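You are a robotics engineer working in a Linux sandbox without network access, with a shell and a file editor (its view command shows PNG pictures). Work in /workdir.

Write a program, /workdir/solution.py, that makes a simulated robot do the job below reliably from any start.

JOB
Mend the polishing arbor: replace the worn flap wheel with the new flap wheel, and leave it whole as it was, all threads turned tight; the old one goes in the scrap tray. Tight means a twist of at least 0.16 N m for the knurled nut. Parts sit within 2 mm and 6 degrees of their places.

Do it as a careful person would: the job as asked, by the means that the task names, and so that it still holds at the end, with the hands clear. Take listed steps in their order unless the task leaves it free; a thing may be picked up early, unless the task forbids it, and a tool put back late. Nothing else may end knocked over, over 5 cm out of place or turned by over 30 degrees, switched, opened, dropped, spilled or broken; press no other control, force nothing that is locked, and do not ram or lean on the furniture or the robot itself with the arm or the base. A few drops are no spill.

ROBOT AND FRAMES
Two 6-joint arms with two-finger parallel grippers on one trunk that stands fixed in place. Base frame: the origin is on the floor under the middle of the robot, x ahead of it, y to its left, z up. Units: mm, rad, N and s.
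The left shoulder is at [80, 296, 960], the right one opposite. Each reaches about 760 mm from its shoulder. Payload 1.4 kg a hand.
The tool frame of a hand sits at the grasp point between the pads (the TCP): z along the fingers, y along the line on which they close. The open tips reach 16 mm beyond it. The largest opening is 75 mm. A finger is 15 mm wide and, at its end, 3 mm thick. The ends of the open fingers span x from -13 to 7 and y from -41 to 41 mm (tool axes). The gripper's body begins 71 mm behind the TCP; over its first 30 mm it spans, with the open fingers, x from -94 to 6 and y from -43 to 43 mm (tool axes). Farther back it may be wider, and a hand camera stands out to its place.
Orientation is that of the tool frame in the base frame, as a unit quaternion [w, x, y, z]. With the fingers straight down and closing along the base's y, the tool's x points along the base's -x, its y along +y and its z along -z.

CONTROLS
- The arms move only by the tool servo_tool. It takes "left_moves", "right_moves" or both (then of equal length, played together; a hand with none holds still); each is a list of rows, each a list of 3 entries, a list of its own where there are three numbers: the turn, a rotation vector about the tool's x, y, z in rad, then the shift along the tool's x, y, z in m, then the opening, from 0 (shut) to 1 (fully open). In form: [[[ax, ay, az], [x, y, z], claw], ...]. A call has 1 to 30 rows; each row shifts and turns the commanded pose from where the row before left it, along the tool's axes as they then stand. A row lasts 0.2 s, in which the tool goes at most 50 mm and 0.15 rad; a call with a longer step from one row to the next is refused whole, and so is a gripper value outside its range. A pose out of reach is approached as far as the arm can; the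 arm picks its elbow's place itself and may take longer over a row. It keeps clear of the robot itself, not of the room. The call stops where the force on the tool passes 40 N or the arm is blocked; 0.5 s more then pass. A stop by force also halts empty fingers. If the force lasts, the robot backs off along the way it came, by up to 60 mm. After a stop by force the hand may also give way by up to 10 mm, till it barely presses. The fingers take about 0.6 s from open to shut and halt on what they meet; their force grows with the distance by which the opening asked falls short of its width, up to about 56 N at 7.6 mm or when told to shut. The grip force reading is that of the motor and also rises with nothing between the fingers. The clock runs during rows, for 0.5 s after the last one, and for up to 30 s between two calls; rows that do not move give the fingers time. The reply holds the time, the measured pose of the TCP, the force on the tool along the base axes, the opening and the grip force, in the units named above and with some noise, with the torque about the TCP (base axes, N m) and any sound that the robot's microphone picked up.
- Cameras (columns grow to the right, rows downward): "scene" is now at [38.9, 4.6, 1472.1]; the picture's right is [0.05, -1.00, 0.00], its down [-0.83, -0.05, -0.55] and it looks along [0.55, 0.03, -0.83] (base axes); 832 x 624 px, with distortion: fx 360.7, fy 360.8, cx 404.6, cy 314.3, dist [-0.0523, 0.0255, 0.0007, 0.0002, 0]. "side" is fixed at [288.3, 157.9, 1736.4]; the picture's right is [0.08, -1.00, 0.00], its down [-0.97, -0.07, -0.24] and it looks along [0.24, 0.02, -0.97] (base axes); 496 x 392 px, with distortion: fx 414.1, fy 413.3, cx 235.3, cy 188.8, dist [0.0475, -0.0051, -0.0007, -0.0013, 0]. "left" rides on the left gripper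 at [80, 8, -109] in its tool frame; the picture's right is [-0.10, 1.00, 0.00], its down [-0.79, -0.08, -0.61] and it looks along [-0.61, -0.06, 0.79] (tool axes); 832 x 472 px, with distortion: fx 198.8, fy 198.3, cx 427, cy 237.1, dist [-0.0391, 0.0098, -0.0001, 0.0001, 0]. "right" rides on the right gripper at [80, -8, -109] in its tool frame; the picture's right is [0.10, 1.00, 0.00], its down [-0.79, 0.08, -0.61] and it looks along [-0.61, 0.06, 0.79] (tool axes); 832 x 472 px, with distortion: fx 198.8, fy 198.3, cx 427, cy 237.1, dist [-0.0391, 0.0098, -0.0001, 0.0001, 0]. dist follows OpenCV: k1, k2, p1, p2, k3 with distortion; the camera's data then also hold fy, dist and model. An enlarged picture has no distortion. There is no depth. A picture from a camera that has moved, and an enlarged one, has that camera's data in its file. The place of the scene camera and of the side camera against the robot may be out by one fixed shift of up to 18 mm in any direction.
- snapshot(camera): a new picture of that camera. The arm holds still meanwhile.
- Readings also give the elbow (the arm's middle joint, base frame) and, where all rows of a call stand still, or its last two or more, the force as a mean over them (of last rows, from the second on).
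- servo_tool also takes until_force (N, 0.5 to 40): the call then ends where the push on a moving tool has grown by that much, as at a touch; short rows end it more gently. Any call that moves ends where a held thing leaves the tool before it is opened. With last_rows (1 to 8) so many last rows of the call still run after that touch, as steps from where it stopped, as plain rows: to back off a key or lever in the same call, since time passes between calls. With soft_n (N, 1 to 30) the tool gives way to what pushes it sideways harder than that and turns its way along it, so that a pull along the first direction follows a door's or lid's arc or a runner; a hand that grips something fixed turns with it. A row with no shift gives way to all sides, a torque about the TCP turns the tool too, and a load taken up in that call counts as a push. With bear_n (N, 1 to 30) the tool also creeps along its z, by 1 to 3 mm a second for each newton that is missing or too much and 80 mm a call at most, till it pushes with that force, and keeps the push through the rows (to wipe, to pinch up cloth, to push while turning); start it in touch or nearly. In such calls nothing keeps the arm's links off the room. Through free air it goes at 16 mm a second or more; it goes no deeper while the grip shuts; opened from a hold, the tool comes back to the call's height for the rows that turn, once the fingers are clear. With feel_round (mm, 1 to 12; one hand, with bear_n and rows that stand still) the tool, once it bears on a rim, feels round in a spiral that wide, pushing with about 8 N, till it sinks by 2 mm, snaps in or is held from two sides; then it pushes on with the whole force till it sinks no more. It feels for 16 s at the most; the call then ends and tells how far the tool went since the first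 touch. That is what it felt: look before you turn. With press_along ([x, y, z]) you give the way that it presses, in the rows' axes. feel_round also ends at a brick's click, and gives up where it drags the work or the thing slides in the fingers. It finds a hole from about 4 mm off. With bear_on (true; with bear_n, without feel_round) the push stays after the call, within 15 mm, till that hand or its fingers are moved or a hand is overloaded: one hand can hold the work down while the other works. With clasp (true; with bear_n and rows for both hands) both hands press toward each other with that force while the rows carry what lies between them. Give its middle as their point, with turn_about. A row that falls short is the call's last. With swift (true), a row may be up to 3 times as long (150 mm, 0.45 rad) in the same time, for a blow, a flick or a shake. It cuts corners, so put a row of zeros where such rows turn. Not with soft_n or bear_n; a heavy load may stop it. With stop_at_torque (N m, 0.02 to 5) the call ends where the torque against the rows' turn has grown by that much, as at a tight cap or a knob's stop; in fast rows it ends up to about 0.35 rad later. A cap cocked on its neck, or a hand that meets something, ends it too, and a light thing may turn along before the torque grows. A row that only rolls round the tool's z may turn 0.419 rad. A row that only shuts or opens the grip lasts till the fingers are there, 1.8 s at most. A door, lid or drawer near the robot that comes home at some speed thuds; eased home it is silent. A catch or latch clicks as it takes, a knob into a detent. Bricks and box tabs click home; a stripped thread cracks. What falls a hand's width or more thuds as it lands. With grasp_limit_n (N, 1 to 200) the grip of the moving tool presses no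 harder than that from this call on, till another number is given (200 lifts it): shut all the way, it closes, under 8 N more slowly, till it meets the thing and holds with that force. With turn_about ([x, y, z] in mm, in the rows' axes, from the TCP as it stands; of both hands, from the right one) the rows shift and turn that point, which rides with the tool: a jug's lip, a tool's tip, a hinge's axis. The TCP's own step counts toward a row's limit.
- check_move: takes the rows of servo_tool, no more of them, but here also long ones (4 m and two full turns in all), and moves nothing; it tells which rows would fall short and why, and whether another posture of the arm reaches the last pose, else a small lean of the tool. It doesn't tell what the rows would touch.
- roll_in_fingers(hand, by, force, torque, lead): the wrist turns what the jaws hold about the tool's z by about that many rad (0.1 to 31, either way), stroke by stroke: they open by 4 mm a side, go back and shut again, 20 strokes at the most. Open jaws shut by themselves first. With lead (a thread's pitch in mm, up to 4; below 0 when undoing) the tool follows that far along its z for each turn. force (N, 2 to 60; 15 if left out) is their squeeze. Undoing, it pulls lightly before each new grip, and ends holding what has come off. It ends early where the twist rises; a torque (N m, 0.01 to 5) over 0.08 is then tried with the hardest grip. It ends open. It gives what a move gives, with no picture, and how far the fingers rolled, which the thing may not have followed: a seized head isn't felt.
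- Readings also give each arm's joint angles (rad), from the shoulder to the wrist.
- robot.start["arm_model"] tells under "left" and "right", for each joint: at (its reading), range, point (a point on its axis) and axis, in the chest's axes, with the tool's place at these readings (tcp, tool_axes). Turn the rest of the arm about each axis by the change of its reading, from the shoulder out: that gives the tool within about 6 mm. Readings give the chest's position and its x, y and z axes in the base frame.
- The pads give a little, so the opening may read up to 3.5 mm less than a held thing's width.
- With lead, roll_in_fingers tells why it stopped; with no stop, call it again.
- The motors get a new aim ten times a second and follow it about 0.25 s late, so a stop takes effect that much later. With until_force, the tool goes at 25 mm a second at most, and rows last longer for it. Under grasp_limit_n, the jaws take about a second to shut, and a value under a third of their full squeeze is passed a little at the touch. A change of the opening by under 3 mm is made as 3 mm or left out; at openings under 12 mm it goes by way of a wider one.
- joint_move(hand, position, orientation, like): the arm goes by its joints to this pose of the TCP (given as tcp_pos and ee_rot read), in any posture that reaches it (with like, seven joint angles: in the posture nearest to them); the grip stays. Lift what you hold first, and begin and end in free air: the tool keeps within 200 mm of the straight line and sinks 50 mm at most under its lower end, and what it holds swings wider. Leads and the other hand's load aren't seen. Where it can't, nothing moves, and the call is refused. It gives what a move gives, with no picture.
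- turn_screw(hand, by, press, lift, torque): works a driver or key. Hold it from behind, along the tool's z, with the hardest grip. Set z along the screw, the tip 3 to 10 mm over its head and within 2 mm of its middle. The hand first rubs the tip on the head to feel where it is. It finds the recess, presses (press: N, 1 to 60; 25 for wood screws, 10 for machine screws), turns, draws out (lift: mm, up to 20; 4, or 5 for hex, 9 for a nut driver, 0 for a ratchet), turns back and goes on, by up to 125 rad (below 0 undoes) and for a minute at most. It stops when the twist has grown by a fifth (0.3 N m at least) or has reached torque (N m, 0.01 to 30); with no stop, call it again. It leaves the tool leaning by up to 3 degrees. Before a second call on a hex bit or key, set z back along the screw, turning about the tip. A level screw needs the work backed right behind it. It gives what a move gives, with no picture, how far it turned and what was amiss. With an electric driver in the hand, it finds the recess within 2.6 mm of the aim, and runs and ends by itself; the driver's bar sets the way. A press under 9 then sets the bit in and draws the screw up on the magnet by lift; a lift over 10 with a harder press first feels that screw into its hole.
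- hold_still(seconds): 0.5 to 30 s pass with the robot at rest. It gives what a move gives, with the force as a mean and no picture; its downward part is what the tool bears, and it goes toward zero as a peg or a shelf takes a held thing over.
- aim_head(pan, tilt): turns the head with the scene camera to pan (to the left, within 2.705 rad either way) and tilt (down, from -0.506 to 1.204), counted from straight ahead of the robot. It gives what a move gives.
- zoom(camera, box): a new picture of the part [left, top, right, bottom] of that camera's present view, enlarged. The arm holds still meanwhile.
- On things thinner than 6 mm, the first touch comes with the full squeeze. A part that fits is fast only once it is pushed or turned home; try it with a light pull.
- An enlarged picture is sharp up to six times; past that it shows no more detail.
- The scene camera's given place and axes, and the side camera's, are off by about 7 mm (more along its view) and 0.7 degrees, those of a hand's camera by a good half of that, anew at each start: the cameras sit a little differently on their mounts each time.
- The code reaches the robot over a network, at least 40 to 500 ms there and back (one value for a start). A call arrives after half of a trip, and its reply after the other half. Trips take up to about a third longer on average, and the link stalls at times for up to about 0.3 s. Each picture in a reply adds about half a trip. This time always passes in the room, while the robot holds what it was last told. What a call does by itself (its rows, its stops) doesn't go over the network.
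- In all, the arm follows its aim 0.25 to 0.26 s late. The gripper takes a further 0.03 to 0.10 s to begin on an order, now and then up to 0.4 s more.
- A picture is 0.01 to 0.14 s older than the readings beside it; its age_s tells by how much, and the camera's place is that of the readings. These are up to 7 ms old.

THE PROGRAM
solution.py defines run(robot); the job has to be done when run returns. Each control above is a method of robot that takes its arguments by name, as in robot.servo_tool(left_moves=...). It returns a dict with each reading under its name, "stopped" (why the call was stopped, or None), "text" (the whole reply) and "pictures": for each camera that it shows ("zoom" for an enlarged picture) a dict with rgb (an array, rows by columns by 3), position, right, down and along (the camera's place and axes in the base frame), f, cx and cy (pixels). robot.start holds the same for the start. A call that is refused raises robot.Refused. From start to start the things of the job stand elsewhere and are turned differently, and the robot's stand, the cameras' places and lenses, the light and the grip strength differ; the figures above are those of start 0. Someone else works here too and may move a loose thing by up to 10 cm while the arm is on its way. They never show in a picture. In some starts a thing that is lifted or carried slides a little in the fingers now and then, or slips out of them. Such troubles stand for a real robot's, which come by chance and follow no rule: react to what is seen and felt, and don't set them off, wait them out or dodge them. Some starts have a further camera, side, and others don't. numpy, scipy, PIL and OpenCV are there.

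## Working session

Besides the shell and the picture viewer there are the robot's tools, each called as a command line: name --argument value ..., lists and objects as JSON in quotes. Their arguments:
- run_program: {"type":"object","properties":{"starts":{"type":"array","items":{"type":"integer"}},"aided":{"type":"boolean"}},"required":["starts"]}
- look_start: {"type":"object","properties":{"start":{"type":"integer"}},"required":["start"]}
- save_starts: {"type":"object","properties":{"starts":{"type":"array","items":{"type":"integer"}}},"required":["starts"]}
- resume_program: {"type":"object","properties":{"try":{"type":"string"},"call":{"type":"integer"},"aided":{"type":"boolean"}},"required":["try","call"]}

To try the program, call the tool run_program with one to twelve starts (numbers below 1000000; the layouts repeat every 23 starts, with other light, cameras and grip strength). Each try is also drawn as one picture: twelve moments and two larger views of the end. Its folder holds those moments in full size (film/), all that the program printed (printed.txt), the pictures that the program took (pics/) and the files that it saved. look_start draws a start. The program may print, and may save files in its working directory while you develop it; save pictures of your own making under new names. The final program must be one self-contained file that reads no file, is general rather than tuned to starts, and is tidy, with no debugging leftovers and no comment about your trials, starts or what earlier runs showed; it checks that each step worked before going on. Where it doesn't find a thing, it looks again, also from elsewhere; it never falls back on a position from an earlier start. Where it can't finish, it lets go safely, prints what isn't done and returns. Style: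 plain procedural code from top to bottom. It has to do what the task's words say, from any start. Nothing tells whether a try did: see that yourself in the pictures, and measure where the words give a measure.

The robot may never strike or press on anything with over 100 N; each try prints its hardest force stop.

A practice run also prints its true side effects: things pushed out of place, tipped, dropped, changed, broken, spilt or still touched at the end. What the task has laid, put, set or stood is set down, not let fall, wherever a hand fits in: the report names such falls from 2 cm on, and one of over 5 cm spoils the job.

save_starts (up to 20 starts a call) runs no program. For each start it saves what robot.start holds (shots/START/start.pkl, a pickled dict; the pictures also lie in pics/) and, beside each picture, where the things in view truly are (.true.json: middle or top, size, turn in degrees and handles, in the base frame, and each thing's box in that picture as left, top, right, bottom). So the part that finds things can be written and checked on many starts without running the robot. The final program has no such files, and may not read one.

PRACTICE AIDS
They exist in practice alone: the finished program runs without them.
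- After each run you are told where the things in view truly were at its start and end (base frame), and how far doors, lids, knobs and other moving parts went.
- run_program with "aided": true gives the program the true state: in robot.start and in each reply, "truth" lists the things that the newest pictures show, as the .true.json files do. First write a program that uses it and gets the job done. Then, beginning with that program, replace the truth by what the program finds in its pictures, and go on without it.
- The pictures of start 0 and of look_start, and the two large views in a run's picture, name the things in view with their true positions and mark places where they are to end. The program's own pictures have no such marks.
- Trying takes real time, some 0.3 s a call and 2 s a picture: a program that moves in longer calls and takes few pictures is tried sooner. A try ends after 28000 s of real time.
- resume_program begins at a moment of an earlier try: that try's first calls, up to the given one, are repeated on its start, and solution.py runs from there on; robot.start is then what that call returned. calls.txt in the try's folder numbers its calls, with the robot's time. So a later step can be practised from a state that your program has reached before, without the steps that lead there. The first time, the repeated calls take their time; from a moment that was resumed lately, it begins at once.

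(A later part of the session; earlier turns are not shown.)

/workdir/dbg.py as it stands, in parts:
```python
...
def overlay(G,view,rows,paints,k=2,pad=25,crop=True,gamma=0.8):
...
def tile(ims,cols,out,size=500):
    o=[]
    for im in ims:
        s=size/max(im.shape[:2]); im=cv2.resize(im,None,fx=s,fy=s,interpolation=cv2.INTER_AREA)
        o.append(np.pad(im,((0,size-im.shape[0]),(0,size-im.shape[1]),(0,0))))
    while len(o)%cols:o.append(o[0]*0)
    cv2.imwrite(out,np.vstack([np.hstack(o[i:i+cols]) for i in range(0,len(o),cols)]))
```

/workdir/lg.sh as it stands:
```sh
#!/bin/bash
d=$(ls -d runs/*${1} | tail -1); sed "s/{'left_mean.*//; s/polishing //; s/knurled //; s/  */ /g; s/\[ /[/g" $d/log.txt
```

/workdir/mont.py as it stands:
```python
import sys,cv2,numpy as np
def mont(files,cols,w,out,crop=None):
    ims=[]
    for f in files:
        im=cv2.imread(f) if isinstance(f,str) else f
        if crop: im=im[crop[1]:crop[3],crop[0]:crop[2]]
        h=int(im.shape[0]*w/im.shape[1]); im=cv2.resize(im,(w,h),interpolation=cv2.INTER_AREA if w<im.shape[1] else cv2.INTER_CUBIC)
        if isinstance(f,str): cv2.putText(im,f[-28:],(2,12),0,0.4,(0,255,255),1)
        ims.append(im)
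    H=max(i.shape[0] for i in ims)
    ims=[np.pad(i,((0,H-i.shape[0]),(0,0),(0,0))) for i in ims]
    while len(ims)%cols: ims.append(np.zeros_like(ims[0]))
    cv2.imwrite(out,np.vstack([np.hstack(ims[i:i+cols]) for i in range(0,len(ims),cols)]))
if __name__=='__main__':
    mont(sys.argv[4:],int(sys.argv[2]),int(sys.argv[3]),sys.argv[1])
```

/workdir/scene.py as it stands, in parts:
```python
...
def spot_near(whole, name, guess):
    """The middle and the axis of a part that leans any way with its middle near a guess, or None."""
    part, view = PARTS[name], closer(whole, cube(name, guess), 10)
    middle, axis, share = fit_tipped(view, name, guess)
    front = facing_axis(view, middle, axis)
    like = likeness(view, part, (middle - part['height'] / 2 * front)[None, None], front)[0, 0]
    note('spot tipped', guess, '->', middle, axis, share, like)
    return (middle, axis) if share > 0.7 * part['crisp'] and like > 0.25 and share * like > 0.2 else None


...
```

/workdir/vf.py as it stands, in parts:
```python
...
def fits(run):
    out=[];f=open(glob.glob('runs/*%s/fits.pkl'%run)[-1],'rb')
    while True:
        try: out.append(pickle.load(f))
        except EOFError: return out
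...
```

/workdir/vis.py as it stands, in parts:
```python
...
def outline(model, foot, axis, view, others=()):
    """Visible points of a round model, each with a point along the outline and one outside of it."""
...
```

run_program --starts '[300,301,302,303,304,305,306,307,308,309,310,311]' --aided true

```text
start 300: the program ran to its end; ended at 768 s after 311 calls; force stops 0; side effects: arbor flaps worn was dropped, not set down; picture: runs/033_start300/film.png
truly, at the start (base frame, mm): polishing arbor middle [423.0, 26.0, 804.0], turned -60.0 degrees; new flap wheel middle [448.0, 157.0, 755.0], turned -41.0 degrees; fleece wheel middle [423.0, 26.0, 832.0], turned -60.0 degrees; arbor flange middle [423.0, 26.0, 847.0], turned -60.0 degrees; knurled nut middle [423.0, 26.0, 861.0], turned -60.0 degrees; worn flap wheel middle [423.0, 26.0, 807.0], turned -60.0 degrees; scrap tray top [598.0, -124.0, 744.0], turned -45.0 degrees; leaflet middle [575.0, 290.0, 873.0], turned -41.0 degrees; scrap tray middle [598.0, -124.0, 757.0], turned -45.0 degrees
truly, at the end (base frame, mm): polishing arbor middle [422.0, 28.0, 804.0], turned -55.0 degrees; new flap wheel middle [448.0, 157.0, 755.0], turned -41.0 degrees; fleece wheel middle [342.0, 165.0, 750.0], turned -44.0 degrees; arbor flange middle [276.0, 29.0, 745.0], turned -128.0 degrees; knurled nut middle [369.0, 54.0, 748.0], turned 173.0 degrees; worn flap wheel middle [170.0, 154.0, 755.0], turned -130.0 degrees; scrap tray top [598.0, -124.0, 744.0], turned -45.0 degrees; dust mask middle [315.0, 682.0, 772.0], turned -25.0 degrees; leaflet middle [575.0, 290.0, 873.0], turned -41.0 degrees
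Stopped: the worn wheel has tipped over out of reach. Not done: worn wheel to the tray, new wheel to the arbor, fleece wheel to the arbor, flange to the arbor, nut to the arbor.

start 301: the program ran to its end; ended at 534 s after 363 calls; force stops 0; side effects: none; picture: runs/033_start301/film.png
truly, at the start (base frame, mm): polishing arbor middle [527.0, 174.0, 804.0], turned -69.0 degrees; new flap wheel middle [409.0, 75.0, 755.0], turned 91.0 degrees; fleece wheel middle [527.0, 174.0, 832.0], turned -69.0 degrees; arbor flange middle [527.0, 174.0, 847.0], turned -69.0 degrees; knurled nut middle [527.0, 174.0, 861.0], turned -69.0 degrees; worn flap wheel middle [527.0, 174.0, 807.0], turned -69.0 degrees; scrap tray top [435.0, -210.0, 744.0], turned -90.0 degrees; polishing compound bar middle [375.0, 480.0, 750.0], turned -79.0 degrees; scrap tray middle [435.0, -210.0, 757.0], turned -90.0 degrees; small flap wheel middle [455.0, -360.0, 750.0], turned -103.0 degrees
truly, at the end (base frame, mm): polishing arbor middle [526.0, 174.0, 804.0], turned -67.0 degrees; new flap wheel middle [526.0, 175.0, 807.0], turned 79.0 degrees; fleece wheel middle [464.0, 239.0, 750.0], turned -86.0 degrees; arbor flange middle [451.0, 193.0, 745.0], turned -66.0 degrees; knurled nut middle [500.0, 280.0, 748.0], turned 66.0 degrees; worn flap wheel middle [449.0, -210.0, 759.0], turned -119.0 degrees; scrap tray top [435.0, -210.0, 744.0], turned -90.0 degrees; polishing compound bar middle [375.0, 480.0, 750.0], turned -79.0 degrees; small flap wheel middle [455.0, -360.0, 750.0], turned -103.0 degrees; scrap tray middle [435.0, -210.0, 757.0], turned -90.0 degrees
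Stopped: the fleece wheel is out of reach. Not done: fleece wheel to the arbor, flange to the arbor, nut to the arbor.

start 302: the program ran to its end; ended at 872 s after 432 calls; force stops 0; side effects: arbor flaps on the floor; picture: runs/033_start302/film.png
truly, at the start (base frame, mm): polishing arbor middle [411.0, 62.0, 804.0], turned -125.0 degrees; new flap wheel middle [550.0, 21.0, 755.0], turned -49.0 degrees; fleece wheel middle [411.0, 62.0, 832.0], turned -125.0 degrees; arbor flange middle [411.0, 62.0, 847.0], turned -125.0 degrees; knurled nut middle [411.0, 62.0, 861.0], turned -125.0 degrees; worn flap wheel middle [411.0, 62.0, 807.0], turned -125.0 degrees; scrap tray top [476.0, -125.0, 744.0], turned -46.0 degrees; scrap tray middle [476.0, -125.0, 757.0], turned -46.0 degrees; small flap wheel middle [138.0, -364.0, 750.0], turned -148.0 degrees
truly, at the end (base frame, mm): polishing arbor middle [411.0, 63.0, 804.0], turned -123.0 degrees; new flap wheel middle [107.0, 363.0, 15.0], turned -51.0 degrees; fleece wheel middle [594.0, 143.0, 750.0], turned -107.0 degrees; arbor flange middle [265.0, -91.0, 745.0], turned 161.0 degrees; knurled nut middle [498.0, 192.0, 748.0], turned 131.0 degrees; worn flap wheel middle [480.0, -119.0, 759.0], turned 99.0 degrees; scrap tray top [476.0, -125.0, 744.0], turned -46.0 degrees; small flap wheel middle [138.0, -364.0, 750.0], turned -148.0 degrees
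Stopped: not found: new wheel. Not done: new wheel to the arbor, fleece wheel to the arbor, flange to the arbor, nut to the arbor.

start 303: the program ran to its end; ended at 1059 s after 754 calls; force stops 0; side effects: none; picture: runs/033_start303/film.png
truly, at the start (base frame, mm): polishing arbor middle [482.0, 94.0, 804.0], turned -124.0 degrees; new flap wheel middle [358.0, 45.0, 755.0], turned -12.0 degrees; fleece wheel middle [482.0, 94.0, 832.0], turned -124.0 degrees; arbor flange middle [482.0, 94.0, 847.0], turned -124.0 degrees; knurled nut middle [482.0, 94.0, 861.0], turned -124.0 degrees; worn flap wheel middle [482.0, 94.0, 807.0], turned -124.0 degrees; scrap tray top [435.0, -310.0, 744.0], turned -90.0 degrees; polishing compound bar middle [375.0, 380.0, 750.0], turned -79.0 degrees; scrap tray middle [435.0, -310.0, 757.0], turned -90.0 degrees
truly, at the end (base frame, mm): polishing arbor middle [481.0, 95.0, 804.0], turned -126.0 degrees; new flap wheel middle [481.0, 95.0, 807.0], turned -51.0 degrees; fleece wheel middle [347.0, 139.0, 756.0], turned -119.0 degrees; arbor flange middle [381.0, 156.0, 745.0], turned -124.0 degrees; knurled nut middle [437.0, 230.0, 748.0], turned 18.0 degrees; worn flap wheel middle [445.0, -308.0, 759.0], turned 128.0 degrees; scrap tray top [435.0, -310.0, 744.0], turned -90.0 degrees; polishing compound bar middle [375.0, 380.0, 750.0], turned -79.0 degrees; small flap wheel middle [455.0, -460.0, 750.0], turned -103.0 degrees; scrap tray middle [435.0, -310.0, 757.0], turned -90.0 degrees
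Stopped: the fleece wheel does not get to the arbor. Not done: fleece wheel to the arbor, flange to the arbor, nut to the arbor.

start 304: the program ran to its end; ended at 1893 s after 963 calls; force stops 0; side effects: none; picture: runs/033_start304/film.png
truly, at the start (base frame, mm): polishing arbor middle [366.0, 136.0, 804.0], turned -34.0 degrees; new flap wheel middle [470.0, -5.0, 755.0], turned -124.0 degrees; fleece wheel middle [366.0, 136.0, 832.0], turned -34.0 degrees; arbor flange middle [366.0, 136.0, 847.0], turned -34.0 degrees; knurled nut middle [366.0, 136.0, 861.0], turned -34.0 degrees; worn flap wheel middle [366.0, 136.0, 807.0], turned -34.0 degrees; scrap tray top [385.0, -260.0, 744.0], turned -90.0 degrees; scrap tray middle [385.0, -260.0, 757.0], turned -90.0 degrees; polishing compound bar middle [325.0, 430.0, 750.0], turned -79.0 degrees; small flap wheel middle [405.0, -410.0, 750.0], turned -103.0 degrees
truly, at the end (base frame, mm): polishing arbor middle [365.0, 139.0, 804.0], turned -33.0 degrees; new flap wheel middle [365.0, 139.0, 807.0], turned -93.0 degrees; fleece wheel middle [365.0, 139.0, 832.0], turned 115.0 degrees; arbor flange middle [386.0, 135.0, 862.0], turned 82.0 degrees; knurled nut middle [368.0, 280.0, 748.0], turned -115.0 degrees; worn flap wheel middle [393.0, -256.0, 759.0], turned -166.0 degrees; scrap tray top [385.0, -260.0, 744.0], turned -90.0 degrees; polishing compound bar middle [325.0, 430.0, 750.0], turned -79.0 degrees; small flap wheel middle [405.0, -410.0, 750.0], turned -103.0 degrees; scrap tray middle [385.0, -260.0, 757.0], turned -90.0 degrees
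Stopped: the flange has tipped over out of reach. Not done: flange to the arbor, nut to the arbor.

start 305: the program ran to its end; ended at 511 s after 284 calls; force stops 0; side effects: none; picture: runs/033_start305/film.png
truly, at the start (base frame, mm): polishing arbor middle [516.0, 34.0, 804.0], turned -77.0 degrees; new flap wheel middle [471.0, 253.0, 755.0], turned 8.0 degrees; fleece wheel middle [516.0, 34.0, 832.0], turned -77.0 degrees; arbor flange middle [516.0, 34.0, 847.0], turned -77.0 degrees; knurled nut middle [516.0, 34.0, 861.0], turned -77.0 degrees; worn flap wheel middle [516.0, 34.0, 807.0], turned -77.0 degrees; scrap tray top [485.0, -310.0, 744.0], turned -90.0 degrees; scrap tray middle [485.0, -310.0, 757.0], turned -90.0 degrees; polishing compound bar middle [425.0, 380.0, 750.0], turned -79.0 degrees
truly, at the end (base frame, mm): polishing arbor middle [517.0, 34.0, 804.0], turned -77.0 degrees; new flap wheel middle [471.0, 255.0, 755.0], turned 8.0 degrees; fleece wheel middle [458.0, 199.0, 768.0], turned -102.0 degrees; arbor flange middle [373.0, -21.0, 745.0], turned -93.0 degrees; knurled nut middle [394.0, 82.0, 748.0], turned 75.0 degrees; worn flap wheel middle [517.0, 34.0, 807.0], turned -77.0 degrees; scrap tray top [485.0, -310.0, 744.0], turned -90.0 degrees; polishing compound bar middle [425.0, 380.0, 750.0], turned -79.0 degrees; small flap wheel middle [505.0, -460.0, 750.0], turned -103.0 degrees; scrap tray middle [485.0, -310.0, 757.0], turned -90.0 degrees
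Stopped: the fleece wheel has tipped over out of reach. Not done: fleece wheel to the table, worn wheel to the tray, new wheel to the arbor, fleece wheel to the arbor, flange to the arbor, nut to the arbor.

start 306: the program ran to its end; ended at 1594 s after 1099 calls; force stops 1, the hardest at 40 N; side effects: arbor flaps worn was dropped, not set down; picture: runs/033_start306/film.png
truly, at the start (base frame, mm): polishing arbor middle [482.0, 87.0, 804.0], turned -116.0 degrees; new flap wheel middle [555.0, 340.0, 755.0], turned -3.0 degrees; fleece wheel middle [482.0, 87.0, 832.0], turned -116.0 degrees; arbor flange middle [482.0, 87.0, 847.0], turned -116.0 degrees; knurled nut middle [482.0, 87.0, 861.0], turned -116.0 degrees; worn flap wheel middle [482.0, 87.0, 807.0], turned -116.0 degrees; scrap tray top [485.0, -160.0, 744.0], turned -90.0 degrees; scrap tray middle [485.0, -160.0, 757.0], turned -90.0 degrees; polishing compound bar middle [425.0, 530.0, 750.0], turned -79.0 degrees; small flap wheel middle [505.0, -310.0, 750.0], turned -103.0 degrees
truly, at the end (base frame, mm): polishing arbor middle [482.0, 87.0, 804.0], turned -115.0 degrees; new flap wheel middle [555.0, 340.0, 755.0], turned -3.0 degrees; fleece wheel middle [401.0, 29.0, 750.0], turned -133.0 degrees; arbor flange middle [475.0, 170.0, 745.0], turned 159.0 degrees; knurled nut middle [370.0, 163.0, 748.0], turned 135.0 degrees; worn flap wheel middle [441.0, 46.0, 767.0], turned 167.0 degrees; scrap tray top [485.0, -160.0, 744.0], turned -90.0 degrees; polishing compound bar middle [425.0, 530.0, 750.0], turned -79.0 degrees; small flap wheel middle [505.0, -310.0, 750.0], turned -103.0 degrees
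Stopped: the worn wheel does not get to the tray. Not done: worn wheel to the tray, new wheel to the arbor, fleece wheel to the arbor, flange to the arbor, nut to the arbor.

start 307: the program ran to its end; ended at 1725 s after 1313 calls; force stops 0; side effects: arbor flaps worn on the floor; arbor flaps worn was dropped, not set down; picture: runs/033_start307/film.png
truly, at the start (base frame, mm): polishing arbor middle [502.0, 41.0, 804.0], turned -125.0 degrees; new flap wheel middle [524.0, 262.0, 755.0], turned -166.0 degrees; fleece wheel middle [502.0, 41.0, 832.0], turned -125.0 degrees; arbor flange middle [502.0, 41.0, 847.0], turned -125.0 degrees; knurled nut middle [502.0, 41.0, 861.0], turned -125.0 degrees; worn flap wheel middle [502.0, 41.0, 807.0], turned -125.0 degrees; scrap tray top [535.0, -210.0, 744.0], turned -90.0 degrees; scrap tray middle [535.0, -210.0, 757.0], turned -90.0 degrees; polishing compound bar middle [475.0, 480.0, 750.0], turned -79.0 degrees
truly, at the end (base frame, mm): polishing arbor middle [492.0, 47.0, 804.0], turned -125.0 degrees; new flap wheel middle [524.0, 262.0, 755.0], turned -166.0 degrees; fleece wheel middle [447.0, 342.0, 750.0], turned -90.0 degrees; arbor flange middle [411.0, 64.0, 745.0], turned -133.0 degrees; knurled nut middle [412.0, 170.0, 748.0], turned -162.0 degrees; worn flap wheel middle [-344.0, 443.0, 15.0], turned 62.0 degrees; scrap tray top [535.0, -210.0, 744.0], turned -90.0 degrees; polishing compound bar middle [475.0, 480.0, 750.0], turned -79.0 degrees
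Stopped: the worn wheel does not get to the tray. Not done: worn wheel to the tray, new wheel to the arbor, fleece wheel to the arbor, flange to the arbor, nut to the arbor.

start 308: the program ran to its end; ended at 1044 s after 630 calls; force stops 0; side effects: none; picture: runs/033_start308/film.png
truly, at the start (base frame, mm): polishing arbor middle [524.0, 196.0, 804.0], turned -78.0 degrees; new flap wheel middle [663.0, 216.0, 755.0], turned -91.0 degrees; fleece wheel middle [524.0, 196.0, 832.0], turned -78.0 degrees; arbor flange middle [524.0, 196.0, 847.0], turned -78.0 degrees; knurled nut middle [524.0, 196.0, 861.0], turned -78.0 degrees; worn flap wheel middle [524.0, 196.0, 807.0], turned -78.0 degrees; scrap tray top [585.0, -160.0, 744.0], turned -90.0 degrees; scrap tray middle [585.0, -160.0, 757.0], turned -90.0 degrees; polishing compound bar middle [525.0, 530.0, 750.0], turned -79.0 degrees
truly, at the end (base frame, mm): polishing arbor middle [525.0, 196.0, 804.0], turned -78.0 degrees; new flap wheel middle [525.0, 196.0, 807.0], turned -82.0 degrees; fleece wheel middle [525.0, 196.0, 832.0], turned -82.0 degrees; arbor flange middle [525.0, 196.0, 847.0], turned -49.0 degrees; knurled nut middle [525.0, 196.0, 861.0], turned 35.0 degrees; worn flap wheel middle [600.0, -157.0, 759.0], turned -117.0 degrees; scrap tray top [585.0, -160.0, 744.0], turned -90.0 degrees; polishing compound bar middle [525.0, 530.0, 750.0], turned -79.0 degrees

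start 309: the program ran to its end; ended at 645 s after 450 calls; force stops 0; side effects: arbor flange on the floor; picture: runs/033_start309/film.png
truly, at the start (base frame, mm): polishing arbor middle [462.0, 48.0, 804.0], turned 172.0 degrees; new flap wheel middle [598.0, 79.0, 755.0], turned 179.0 degrees; fleece wheel middle [462.0, 48.0, 832.0], turned 172.0 degrees; arbor flange middle [462.0, 48.0, 847.0], turned 172.0 degrees; knurled nut middle [462.0, 48.0, 861.0], turned 172.0 degrees; worn flap wheel middle [462.0, 48.0, 807.0], turned 172.0 degrees; scrap tray top [301.0, -244.0, 744.0], turned -135.0 degrees; scrap tray middle [301.0, -244.0, 757.0], turned -135.0 degrees; small flap wheel middle [209.0, -364.0, 750.0], turned -148.0 degrees
truly, at the end (base frame, mm): polishing arbor middle [463.0, 49.0, 804.0], turned 171.0 degrees; new flap wheel middle [462.0, 49.0, 807.0], turned 170.0 degrees; fleece wheel middle [462.0, 49.0, 832.0], turned 173.0 degrees; arbor flange middle [278.0, 342.0, 5.0], turned -110.0 degrees; knurled nut middle [338.0, -37.0, 748.0], turned -83.0 degrees; worn flap wheel middle [295.0, -247.0, 759.0], turned -97.0 degrees; scrap tray top [301.0, -244.0, 744.0], turned -135.0 degrees; small flap wheel middle [209.0, -364.0, 750.0], turned -148.0 degrees; scrap tray middle [301.0, -244.0, 757.0], turned -135.0 degrees
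Stopped: the flange has tipped over out of reach. Not done: flange to the arbor, nut to the arbor.

start 310: the program ran to its end; ended at 907 s after 474 calls; force stops 0; side effects: arbor fleece on the floor; picture: runs/033_start310/film.png
truly, at the start (base frame, mm): polishing arbor middle [393.0, 124.0, 804.0], turned -127.0 degrees; new flap wheel middle [429.0, 236.0, 755.0], turned 165.0 degrees; fleece wheel middle [393.0, 124.0, 832.0], turned -127.0 degrees; arbor flange middle [393.0, 124.0, 847.0], turned -127.0 degrees; knurled nut middle [393.0, 124.0, 861.0], turned -127.0 degrees; worn flap wheel middle [393.0, 124.0, 807.0], turned -127.0 degrees; scrap tray top [435.0, -260.0, 744.0], turned -90.0 degrees; scrap tray middle [435.0, -260.0, 757.0], turned -90.0 degrees; polishing compound bar middle [375.0, 430.0, 750.0], turned -79.0 degrees
truly, at the end (base frame, mm): polishing arbor middle [393.0, 126.0, 804.0], turned -126.0 degrees; new flap wheel middle [393.0, 126.0, 807.0], turned 140.0 degrees; fleece wheel middle [-1410.0, 3163.0, 28.0], turned 64.0 degrees; arbor flange middle [462.0, 25.0, 745.0], turned -119.0 degrees; knurled nut middle [333.0, -51.0, 748.0], turned -26.0 degrees; worn flap wheel middle [449.0, -267.0, 759.0], turned -107.0 degrees; scrap tray top [435.0, -260.0, 744.0], turned -90.0 degrees; polishing compound bar middle [375.0, 430.0, 750.0], turned -79.0 degrees; small flap wheel middle [455.0, -410.0, 750.0], turned -103.0 degrees; scrap tray middle [435.0, -260.0, 757.0], turned -90.0 degrees
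Stopped: not found: fleece wheel. Not done: fleece wheel to the arbor, flange to the arbor, nut to the arbor.

start 311: the program ran to its end; ended at 960 s after 668 calls; force stops 2, the hardest at 40 N; side effects: none; picture: runs/033_start311/film.png
truly, at the start (base frame, mm): polishing arbor middle [396.0, 162.0, 804.0], turned -10.0 degrees; new flap wheel middle [346.0, 277.0, 755.0], turned -52.0 degrees; fleece wheel middle [396.0, 162.0, 832.0], turned -10.0 degrees; arbor flange middle [396.0, 162.0, 847.0], turned -10.0 degrees; knurled nut middle [396.0, 162.0, 861.0], turned -10.0 degrees; worn flap wheel middle [396.0, 162.0, 807.0], turned -10.0 degrees; scrap tray top [512.0, -10.0, 744.0], turned -59.0 degrees; small flap wheel middle [455.0, -410.0, 750.0], turned -103.0 degrees; polishing compound bar middle [375.0, 430.0, 750.0], turned -79.0 degrees; scrap tray middle [512.0, -10.0, 757.0], turned -59.0 degrees; leaflet middle [769.0, -73.0, 873.0], turned -81.0 degrees
truly, at the end (base frame, mm): polishing arbor middle [396.0, 156.0, 804.0], turned -15.0 degrees; new flap wheel middle [396.0, 156.0, 807.0], turned -101.0 degrees; fleece wheel middle [396.0, 156.0, 832.0], turned 70.0 degrees; arbor flange middle [396.0, 156.0, 847.0], turned -20.0 degrees; knurled nut middle [396.0, 156.0, 861.0], turned 116.0 degrees; worn flap wheel middle [512.0, -7.0, 759.0], turned 2.0 degrees; scrap tray top [512.0, -10.0, 744.0], turned -59.0 degrees; polishing compound bar middle [375.0, 430.0, 750.0], turned -79.0 degrees; small flap wheel middle [455.0, -410.0, 750.0], turned -103.0 degrees
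```

```bash
cd /workdir; cat > dr.sh <<'EOF'
#!/bin/bash
for d in runs/$1*; do s=${d##*/}; echo "== $s"; ./lg.sh $s | grep "^DROP\|^LANDED\|^SLIP\|^TROUBLE\|^DONE\|^TURN" | grep -v "forced" | sed 's/array//g; s/np.float64//g; s/stopped in row/row/; s/; the commanded.*one//; s/ t [0-9.]*$//; s/ arbor \[.*//; s/\([0-9][0-9]\)\.[0-9]*/\1/g; s/[][(),]//g; s/ wheel//g; s/  */ /g' | cut -c1-100 | awk '/^DROP/{printf "%s -> ",$0;next} /^LANDED/{$1="";$2=""} {print}' | uniq -c | sed 's/^ *1 //'; done
EOF
chmod +x dr.sh; ./dr.sh 033
```

```text
== 033_start300
DROP nut 414 22 881  ->   369 54 748 0 found 366 47 740 None
DROP worn 417 19 897 ->   170 154 755 180 found 652 -67 740 0.74 -0.49 0.46
TROUBLE the worn has tipped over out of reach
== 033_start301
DROP nut 500 277 900 ->   499 278 748 0 found 501 280 740 None
DROP flange 522 174 899  ->   451 193 745 0 found 451 195 740 None
DROP worn 529 170 899 ->   527 175 807 0 found on
DROP new 526 170 880 ->   526 175 807 0 found on
DROP fleece 522 175 877  ->   464 239 750 0 found 465 241 740 None
TROUBLE the fleece is out of reach
== 033_start302
DROP flange 270 -77 847 ->   265 -91 745 0 found 267 -78 740 None
DROP fleece 410 71 857 ->   411 63 832 0 found on
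DROP worn 414 68 854  ->   411 63 807 0 found on
DROP new 406 77 866 ->   107 363 15 0 found None None
TROUBLE not found: new
== 033_start303
SLIP nut row 8 left hand: the held thing left the tool
DROP nut 435 232 780 ->   437 230 748 0 found 438 238 740 None
DROP flange 479 102 868  ->   390 154 745 180 found 391 161 740 None
DROP fleece 509 363 770 ->   510 367 750 0 found 512 375 740 None
DROP worn 486 96 900 ->   530 39 755 180 found 529 46 740 None
DROP new 478 102 866 ->   555 177 768 90 found 555 184 740 0.06 1. 0.01
DROP fleece 478 100 880 ->   347 139 756 15 found 350 148 740 None
     14 SLIP fleece a thing is not where it was
TROUBLE the fleece does not get to the arbor
== 033_start304
DROP nut 364 135 879 ->   366 136 870 0 found on
SLIP nut the nut does not lift
DROP flange 354 139 904 ->   278 181 745 0 found 277 180 740 None
DROP fleece 360 136 903 ->   430 48 750 180 found 431 45 740 None
DROP worn 282 -6.02 842 ->   284 1. 755 0 found 283 -0.91 740 None
DROP new 357 137 878 ->   360 140 807 0 found on
DROP fleece 431 43 824 ->   435 44 750 180 found 435 41 740 None
DROP flange 374 135 869 ->   386 135 862 90 found 548 -115 740 0.28 -0.32 0.9
      2 SLIP flange the flange does not lie as it seemed
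SLIP flange a pose is out of reach
      2 SLIP flange the flange does not lie as it seemed
TROUBLE the flange has tipped over out of reach
== 033_start305
DROP flange 374 -15 812 ->   373 -21 745 0 found 378 -13 740 None
DROP fleece 518 41 899 ->   458 199 768 90 found 462 203 740 0.98 -0.21 0.01
TROUBLE the fleece has tipped over out of reach
== 033_start306
DROP flange 474 112 905 ->   475 170 745 0 found 474 167 740 None
DROP fleece 367 2.42 875 ->   405 30 750 0 found 405 28 740 None
DROP worn 446 44 900 ->   441 46 767 31 found 412 -446 740 0. -0.84 0.55
      2 SLIP worn the worn does not lie as it seemed
SLIP worn the hand does not get to its place
      6 SLIP worn the worn does not lie as it seemed
SLIP worn the hand does not get to its place
SLIP worn the worn does not lie as it seemed
SLIP worn the hand does not get to its place
SLIP worn row 3 right hand: the force on the tool passed its limit at 40 N the readings are from aft
SLIP worn the worn does not lie as it seemed
TROUBLE the worn does not get to the tray
== 033_start307
DROP nut 502 43 876 ->   503 41 870 0 found on
SLIP nut the nut does not lift
DROP flange 489 53 887 ->   411 64 745 0 found 414 69 740 None
DROP fleece 412 328 820 ->   447 342 750 0 found 450 349 740 None
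DROP worn 492 50 890 ->   -344 443 15 180 found 441 -481 740 0. -0.83 0.55
      4 SLIP worn the worn does not lie as it seemed
SLIP worn the fingers missed the worn
      5 SLIP worn the worn does not lie as it seemed
SLIP worn the fingers missed the worn
      2 SLIP worn the worn does not lie as it seemed
SLIP worn the fingers missed the worn
TROUBLE the worn does not get to the tray
== 033_start308
DROP nut 497 328 873 ->   498 327 748 0 found 498 332 740 None
DROP flange 458 55 778 ->   455 53 745 0 found 454 55 740 None
DROP flange 520 196 874 ->   487 181 754 150 found 491 185 740 None
      5 SLIP flange a thing is not where it was
DONE
== 033_start309
DROP worn 467 -80 799 ->   465 -87 766 0 found 467 -90 740 None
DROP new 459 42 872 ->   462 49 807 0 found on
DROP fleece 459 43 873 ->   462 49 832 0 found on
DROP flange 456 45 873 ->   278 342 5. 0 found 737 -467 740 0.59 0.81 0.06
TROUBLE the flange has tipped over out of reach
== 033_start310
DROP flange 459 11 901 ->   462 25 745 0 found 458 16 740 None
DROP fleece 390 114 880 ->   392 125 832 0 found on
DROP worn 396 112 898 ->   539 -11 755 0 found 533 -18 740 None
DROP new 430 230 828 ->   429 235 755 0 found 426 223 740 None
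DROP fleece 389 118 892 ->   -1410 3163 28 90 found None None
TROUBLE not found: fleece
== 033_start311
DROP nut 321 30 845 ->   313 47 748 0 found 313 49 740 None
DROP fleece 399 161 903 ->   397 163 832 0 found on
DROP worn 511 -11 792 ->   512 -7. 759 0 found 514 -2.82 740 None
DROP new 395 163 880 ->   397 163 807 0 found on
DROP fleece 393 164 879 ->   332 241 750 180 found 333 242 740 None
DROP flange 389 164 876 ->   341 179 745 0 found 342 181 740 None
SLIP flange row 2 left hand: the force on the tool passed its limit at 40 N the readings are from af
SLIP flange a thing is not where it was
SLIP flange row 2 left hand: the force on the tool passed its limit at 40 N the readings are from af
DROP nut 394 154 875 ->   397 155 870 0 found on
DONE
```

```bash
cd /workdir && for d in runs/0{17,18,19,2[0-2],31,32,33}_start*; do [ -f $d/log.txt ] && grep -a "^   \..*left the tool" $d/log.txt | awk -v d=${d##*/} '{print d,$2,$3,$4,$5,$6,$7,$8}' ; done | tr -s ' '; for s in 301 305; do ./lg.sh 033_start$s | grep "^SURVEY" | tail -1 | cut -c1-330; done; ./lg.sh 033_start311 | awk '/DROP flange/{p=1} p' | grep -v "fit#\|^cand\|^spot" | sed -n '1,32p' | cut -c1-170
```

```text
017_start0 292.8 l [400.4 264.3 769. ] lag
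019_start11 447.4 l [426.2 231.4 824.2] lag [-3.6
019_start11 472.1 l [429.1 220.9 825.7] lag [-4.4
019_start6 568.8 l [373.2 -13.9 915.2] lag [-137.9
022_start19 592.8 l [364. -28.4 918.1] lag [-116.9
022_start20 303.0 l [424. 161.3 811.1] lag [
032_start212 406.2 r [322.8 -93.4 821.1] lag [-67.8
032_start214 278.2 l [475. 85.4 901.1] lag [
032_start215 356.5 l [396.8 -41.8 816.5] lag [
032_start215 518.5 l [521.8 260.2 905.4] lag [
032_start215 719.8 l [426.4 159.8 800.5] lag [
033_start303 38.0 l [494.2 69.4 847.4] lag [
SURVEY [527.19 176.84 740. ] [438. -206. 740. 156.] {'nut': array([501.48, 282.69, 740. ]), 'flange': array([451.84, 195.63, 740. ]), 'worn wheel': array([449.34, -207.5 , 740. ]), 'fleece wheel': array([465.54, 241.62, 740. ])} {} ['new wheel'] offset [16.01 -5.8 0. ] t 523.2
SURVEY [519.15 40.76 740. ] [492. -296. 740. 156.] {'new wheel': array([474.7 , 257.65, 740. ]), 'nut': array([398.51, 88.17, 740. ]), 'flange': array([378.41, -13.02, 740. ]), 'fleece wheel': array([462.14, 203.5 , 740. ])} {'fleece wheel': array([0.98, -0.21, 0.01])} ['worn wheel'] offset [14.67 5.98 0. ] t 498.6
DROP flange [389.77 164.11 876.33] arbor [396.8 161.65 740.58]
 . 570.4 l [388.1 164.3 893.2] lag [-3.1 2.4 2.4] [-0.2 0.2 -0.1] w 74.8 F [-1.2 1.3 0.3] M [0. 0.03 -0.05] {'heard': 'thud'}
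SLIP flange forced t 570.4
 truth flange [341, 179, 745] y-9 t0; arbor [397, 163, 804] y-11 t0;
 . 571.1 l [388.1 164.2 893.2] lag [-3.1 2.3 2.4] [-0.2 0.2 -0.1] w 74.8 F [-1.6 1.1 0.2] M [0. 0. -0.03] 
 . 572.3 l [385.1 166.1 952.8] lag [-2.8 2.7 -5.7] [0.2 0.7 -0. ] w 74.8 F [-0.6 0.2 -2.6] M [-0.01 -0.05 -0.04] 
 . 574.9 l [229.4 472.8 1036.3] lag [0.2 1.8 -2.2] [0.5 -0. 0.2] w 74.8 F [-1.8 -2.2 -1.4] M [0. -0.04 0.13] 
 . 575.7 l [228.9 472.9 1037.2] lag [-0.5 0.1 0.9] [0.1 -0.1 0. ] w 74.8 F [0. 0.1 1. ] M [-0.01 0.05 0.01] 
tray [532. -4. 740. 0.] -> [514. -6. 740. 208.] 0.777 1.0
SURVEY [397.64 164.41 740. ] [514. -6. 740. 208.] {'nut': array([313.89, 49.92, 740. ]), 'worn wheel': array([514.14, -2.81, 740. ]), 'flange': array([342.12, 181.33, 740
LANDED flange (array([341., 179., 745.]), 0) found (array([342.12, 181.33, 740. ]), None)
PICK left flange (np.float64(-0.39774493344413014), 0.52) t 575.7
 . 581.0 l [228.8 472.8 1037.1] lag [-0.6 0. 0.8] [0. -0.1 -0. ] w 74.8 F [0.9 1.1 0.5] M [-0.01 0.02 0.01] 
 . 584.8 l [337.3 184. 815.3] lag [-4.2 4.6 -1.1] [0.2 0.6 1. ] w 74.8 F [-2.6 1.8 1.3] M [0.01 0.05 0.05] 
sight [-6. -3. 0.] 0.385
 . 586.5 l [330.3 182.4 780. ] lag [2.4 -0.2 4.1] [-0.3 -0.4 -0.2] w 74.8 F [0.7 -0.1 2.6] M [0.02 0.08 -0.01] 
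sight [-9. -3. 0.] 0.411
 truth flange [341, 179, 745] y-9 t0;
 . 588.1 l [330.3 181.6 757.4] lag [1.1 0.8 5.3] [-0.3 0.2 -0.3] w 74.8 F [0.2 0.5 0.5] M [-0.15 0.11 -0.06] stopped in row 2 (left hand): the force on the tool passed it
SLIP flange stopped in row 2 (left hand): the force on the tool passed its limit at 40 N (the readings are from after the stop); the commanded pose is now the measured on
 truth flange [341, 179, 745] y-9 t0; arbor [397, 163, 804] y-11 t0;
 . 588.9 l [330.3 181.7 757.4] lag [0. 0.1 0. ] [0. 0. 0.] w 74.8 F [-0.3 0.7 1.7] M [-0.15 0.01 -0.03] {'stops so far': '1, the hardest at 40 N'}
 . 590.9 l [333.4 177.6 955.6] lag [1.9 -3.5 -3.6] [0.3 0.8 -0.4] w 74.8 F [-0.4 1. -2.4] M [-0.08 -0.04 -0.01] {'stops so far': '1, the hardest at 40 N'}
 . 593.7 l [230.6 469.7 1039.9] lag [1.2 -2.7 -0.1] [-0. -0.3 -0.1] w 74.8 F [-2.4 -2. -3.6] M [-0.01 -0.07 0. ] {'stops so far': '1, the hardest at 40 N'}
 . 594.5 l [230.7 469.6 1039.9] lag [0.1 -0.1 0. ] [0. 0. 0.] w 74.8 F [0.3 -0.4 -1. ] M [-0.02 -0.02 -0.04] {'stops so far': '1, the hardest at 40 N'}
tray [532. -4. 740. 0.] -> [514. -6. 740. 208.] 0.777 1.0
SURVEY [397.64 164.41 740. ] [514. -6. 740. 208.] {'nut': array([313.89, 49.92, 740. ]), 'worn wheel': array([514.14, -2.82, 740. ]), 'flange': array([342.12, 181.33, 740
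PICK left flange (np.float64(-0.3977429112378029), 0.52) t 594.5
 . 599.9 l [230.7 469.7 1039.9] lag [0.1 0. 0. ] [0. 0. 0.] w 74.8 F [-0.1 -0.6 0.1] M [0.01 -0.01 -0.01] {'stops so far': '1, the hardest at 40 N'}
 . 603.7 l [336.1 181.8 813.2] lag [-5.4 2.4 -3.1] [0.2 0.9 0.8] w 74.8 F [-2.4 1.6 0.8] M [-0.02 0.09 0.05] {'stops so far': '1, the hardest at 40 N'}
sight [48. 12. 0.] 0.387
sight [48. 12. 0.] 0.384
```

```bash
cd /workdir && for s in 306 307 304 300 309; do echo == $s; ./lg.sh 033_start$s | awk '/DROP/{buf=""} /^spot tipped|^tipped/{buf=buf prev " " $0 "\n"} /fit#/{prev=$1} END{printf "%s",buf}' | sed 's/\([0-9][0-9]\)\.[0-9]*/\1/g; s/spot tipped/S/' | awk '$2=="tipped" || $(NF-1)>0.33' | head -9 | cut -c1-120; done; echo; cat runs/033*/log.txt | grep "^tipped" | awk '{print $NF}' | sort -n | tr '\n' ' '; ./lg.sh 033_start311 | awk '/DROP flange/{p=1} p' | awk '/PICK/{q=1} q' | head -14 | grep "fit#" | cut -c1-120;  ./lg.sh 033_start303 | grep -B4 -A3 "left the tool" | head -9 | cut -c1-150
```

```text
== 306
fit#220 S [481 85 878 ] -> [521 121 870] [0.76 0.08 0.64] 0.58 0.308
fit#315 S [481 85 878 ] -> [520 114 877] [0.76 0.08 0.65] 0.585 0.308
fit#409 S [481 85 878 ] -> [486 61 913] [0.76 0.07 0.64] 0.586 0.31
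fit#504 S [481 85 878 ] -> [520 92 878] [0.77 0.44 0.46] 0.585 0.315
fit#597 S [481 85 878 ] -> [465 48 870 ] [0.22 0.34 0.91] 0.406 0.172
fit#685 S [400 -424 762] -> [404 -436 787] [0. -0.84 0.55] 0.58 0.613
fit#773 tipped [376 -463 721] [0.02 0.93 0.37] 0.652
fit#873 S [481 85 878 ] -> [521 121 871 ] [0.76 0.08 0.64] 0.58 0.312
fit#968 S [481 85 878 ] -> [520 116 876] [0.76 0.08 0.65] 0.577 0.31
== 307
fit#424 S [494 51 878 ] -> [530 40 893] [0.74 0.05 0.68] 0.585 0.304
fit#517 S [494 51 878 ] -> [499 58 846] [-0.14 0.99 0.01] 0.433 0.369
fit#610 S [494 51 878 ] -> [532 47 887] [0.78 0.43 0.46] 0.585 0.35
fit#706 S [494 51 878 ] -> [499 79 850] [0.53 0.02 0.84] 0.496 0.176
fit#794 S [428 -460 762] -> [449 -491 756] [0. -0.83 0.55] 0.591 0.616
fit#882 tipped [456 -500 762 ] [0.03 0.95 0.31] 0.579
fit#970 tipped [417 -509 701] [-0.84 -0.54 0.02] 0.589
fit#1069 S [494 52 878 ] -> [458 57 886] [-0.07 1. 0.02] 0.482 0.299
fit#1166 S [494 52 878 ] -> [522 39 902] [0.74 0.05 0.68] 0.571 0.304
== 304
fit#494 S [364 137 868 ] -> [378 136 859 ] [0.62 -0.3 0.72] 0.516 0.0
fit#587 S [364 137 868 ] -> [355 127 891] [0.83 0.42 0.36] 0.468 0.1
fit#680 S [364 137 868 ] -> [321 110 910] [-0.78 -0.62 0.04] 0.452 0.0
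fit#777 S [364 137 868 ] -> [366 113 891] [0.53 -0.15 0.83] 0.603 0.121
fit#870 S [364 137 868 ] -> [360 168 845 ] [-0.94 0.35 0.01] 0.627 0.024
fit#958 S [692 496 756] -> [706 491 737 ] [0.65 0.2 0.73] 0.54 0.104
fit#1046 S [452 160 756] -> [385 133 864] [-0.99 0.14 0.01] 0.96 0.0
fit#1134 S [340 156 756] -> [364 146 745] [0.92 -0.12 0.38] 0.489 0.0
fit#1222 S [704 460 756] -> [729 474 744] [0.49 0.45 0.74] 0.548 0.171
== 300
fit#505 S [419 20 878 ] -> [436 29 889 ] [0.18 -0.31 0.93] 0.607 0.049
fit#601 S [419 20 878 ] -> [422 37 904] [0.18 0.25 0.95] 0.576 0.052
fit#689 S [788 -292 762] -> [767 -297 806] [0.48 -0.49 0.73] 0.763 0.203
fit#777 S [720 -360 762] -> [701 -350 814] [0.48 -0.49 0.73] 0.786 0.204
fit#865 S [764 -316 762] -> [739 -314 813] [0.48 -0.49 0.73] 0.782 0.2
fit#953 S [692 -388 762] -> [665 -384 815] [0.48 -0.49 0.73] 0.832 0.193
fit#1041 S [656 -190 762] -> [652 -183 745] [0.5 -0.56 0.66] 0.446 0.0
fit#1393 S [424 -8. 762] -> [364 17 847] [-0.43 0.46 0.77] 0.379 0.107
fit#1481 S [535 -186 762] -> [526 -162 822] [0.62 0.77 0.15] 0.433 0.076
== 309
fit#518 S [461 45 868 ] -> [425 45 894] [-0.1 0.27 0.96] 0.477 0.023
fit#611 S [461 45 868 ] -> [431 47 858] [-0.94 0.3 0.13] 0.414 0.0
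fit#704 S [461 45 868 ] -> [416 34 914] [0.08 -0.27 0.96] 0.423 0.038
fit#801 S [461 45 868 ] -> [455 76 842] [0.22 -0.47 0.85] 0.492 0.519
fit#895 S [461 45 868 ] -> [500 45 886] [0.88 -0.46 0.1 ] 0.669 0.069
fit#983 S [444 72 756] -> [490 51 735] [0.82 -0.37 0.44] 0.651 0.0
fit#1071 S [616 -560 756] -> [628 -600 733] [0.47 -0.47 0.75] 0.603 0.235
fit#1159 S [644 -532 756] -> [656 -572 734] [0.47 -0.47 0.75] 0.611 0.211
fit#1247 S [668 -512 756] -> [653 -515 773] [0.47 -0.47 0.75] 0.603 0.229

0.0 0.0 0.0 0.387 0.424 0.46 0.481 0.487 0.491 0.495 0.504 0.504 0.519 0.532 0.537 0.54 0.557 0.579 0.585 0.589 0.589 0.589 0.589 0.594 0.598 0.602 0.607 0.616 0.616 0.616 0.621 0.621 0.621 0.625 0.625 0.638 0.644 0.644 0.652 0.652 0.656 0.727 0.727 0.741 0.795 0.85 0.922  fit#440 [336.12 178.33 740. ] -> [337.49 178.65 743.16] [0.18 2.15] 0.57
 fit#441 [337.49 178.65 743.16] -> [337.34 178.62 743.25] [0.59 2.67] 0.547
 fit#442 [335.82 178.45 740.01] -> [336.03 179.77 744.4 ] [1.67 -0.63] 0.562
 fit#443 [336.03 179.77 744.4 ] -> [336.27 179.67 744.26] [1.18 -0.45] 0.603
 fit#444 [328.73 176.11 744.29] -> [340.29 176.89 741.36] [-1.07 0.23] 0.806
 fit#445 [340.29 176.89 741.36] -> [340.31 176.89 741.35] [-1.12 0.23] 0.806
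 . 31.7 l [479.6 88.9 864.5] lag [-1.9 -0.1 -2.1] [0.1 0.1 0. ] w 74.9 F [2.6 -0.3 -0.3] M [0.02 0.02 -0.04] 
 left [1.86 0.08 2.13] [-0.06 -0.07 -0.02] sag [-1.3 -0.06 -1.49]
 . 34.6 l [480.9 88.5 867.5] lag [-1.9 -0.5 -0.6] [0.1 0. -0.1] w 74.9 F [-7.6 2.1 -1.5] M [-0.03 -0.05 -0.03] 
 left [0.56 0.48 -0.87] [-0.07 -0.03 0.14] sag [-1.7 -0.39 -0.88]
 . 38.0 l [494.2 69.4 847.4] lag [49.6 -46.6 61.5] [-21.1 -9.4 -92.7] w 0.0 F [0.6 -0.3 0.1] M [-0.05 -0.02 -0.01] stopped in row 8 (left hand): the h
SLIP nut stopped in row 8 (left hand): the held thing left the tool; the commanded pose is now the measured one t 38.0
 truth nut [480, 95, 861] y-127 t0; arbor [480, 95, 804] y-127 t0;
 . 39.3 l [491. 72.1 846.5] lag [-3.2 2.7 -0.9] [1. 0.8 0.1] w 74.6 F [-1. -0.4 0.3] M [-0.05 -0.01 -0.02] 
 . 40.8 l [487. 77.2 944.6] lag [-4.4 5.3 -4.7] [1.3 1.3 0.2] w 74.6 F [-2.6 1.3 -2.4] M [-0.08 -0.05 -0.01] 
```

```bash
cd /workdir && cat > vb.py <<'EOF'
# best fit of the group ending at index: python3 vb.py run:i ...
import sys,vf,cv2,numpy as np
from dbg import overlay,tile
G=vars(vf); ims=[]
for a in sys.argv[1:]:
    run,i=a.split(':'); i=int(i); F=vf.fits(run); k=max(range(i-86,i+1,2),key=lambda k:F[k][3][2])
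    v,m,args,f=F[k]; v=vf.dec(v); rows,p=vf.outline(m,f[0],f[1],v)[:2]
    im=overlay(G,v,rows,p,2,crop=False); cv2.putText(im,'%s %.2f'%(a[-8:],f[2]),(5,70),0,2.5,(0,255,255),4); ims.append(im)
tile(ims,4,'v/a.png',400)
EOF
python3 vb.py 033_start306:220 033_start306:685 033_start306:773 033_start307:970 033_start304:1046 033_start300:689 033_start309:801 033_start307:517
```

```text
(no output)
```

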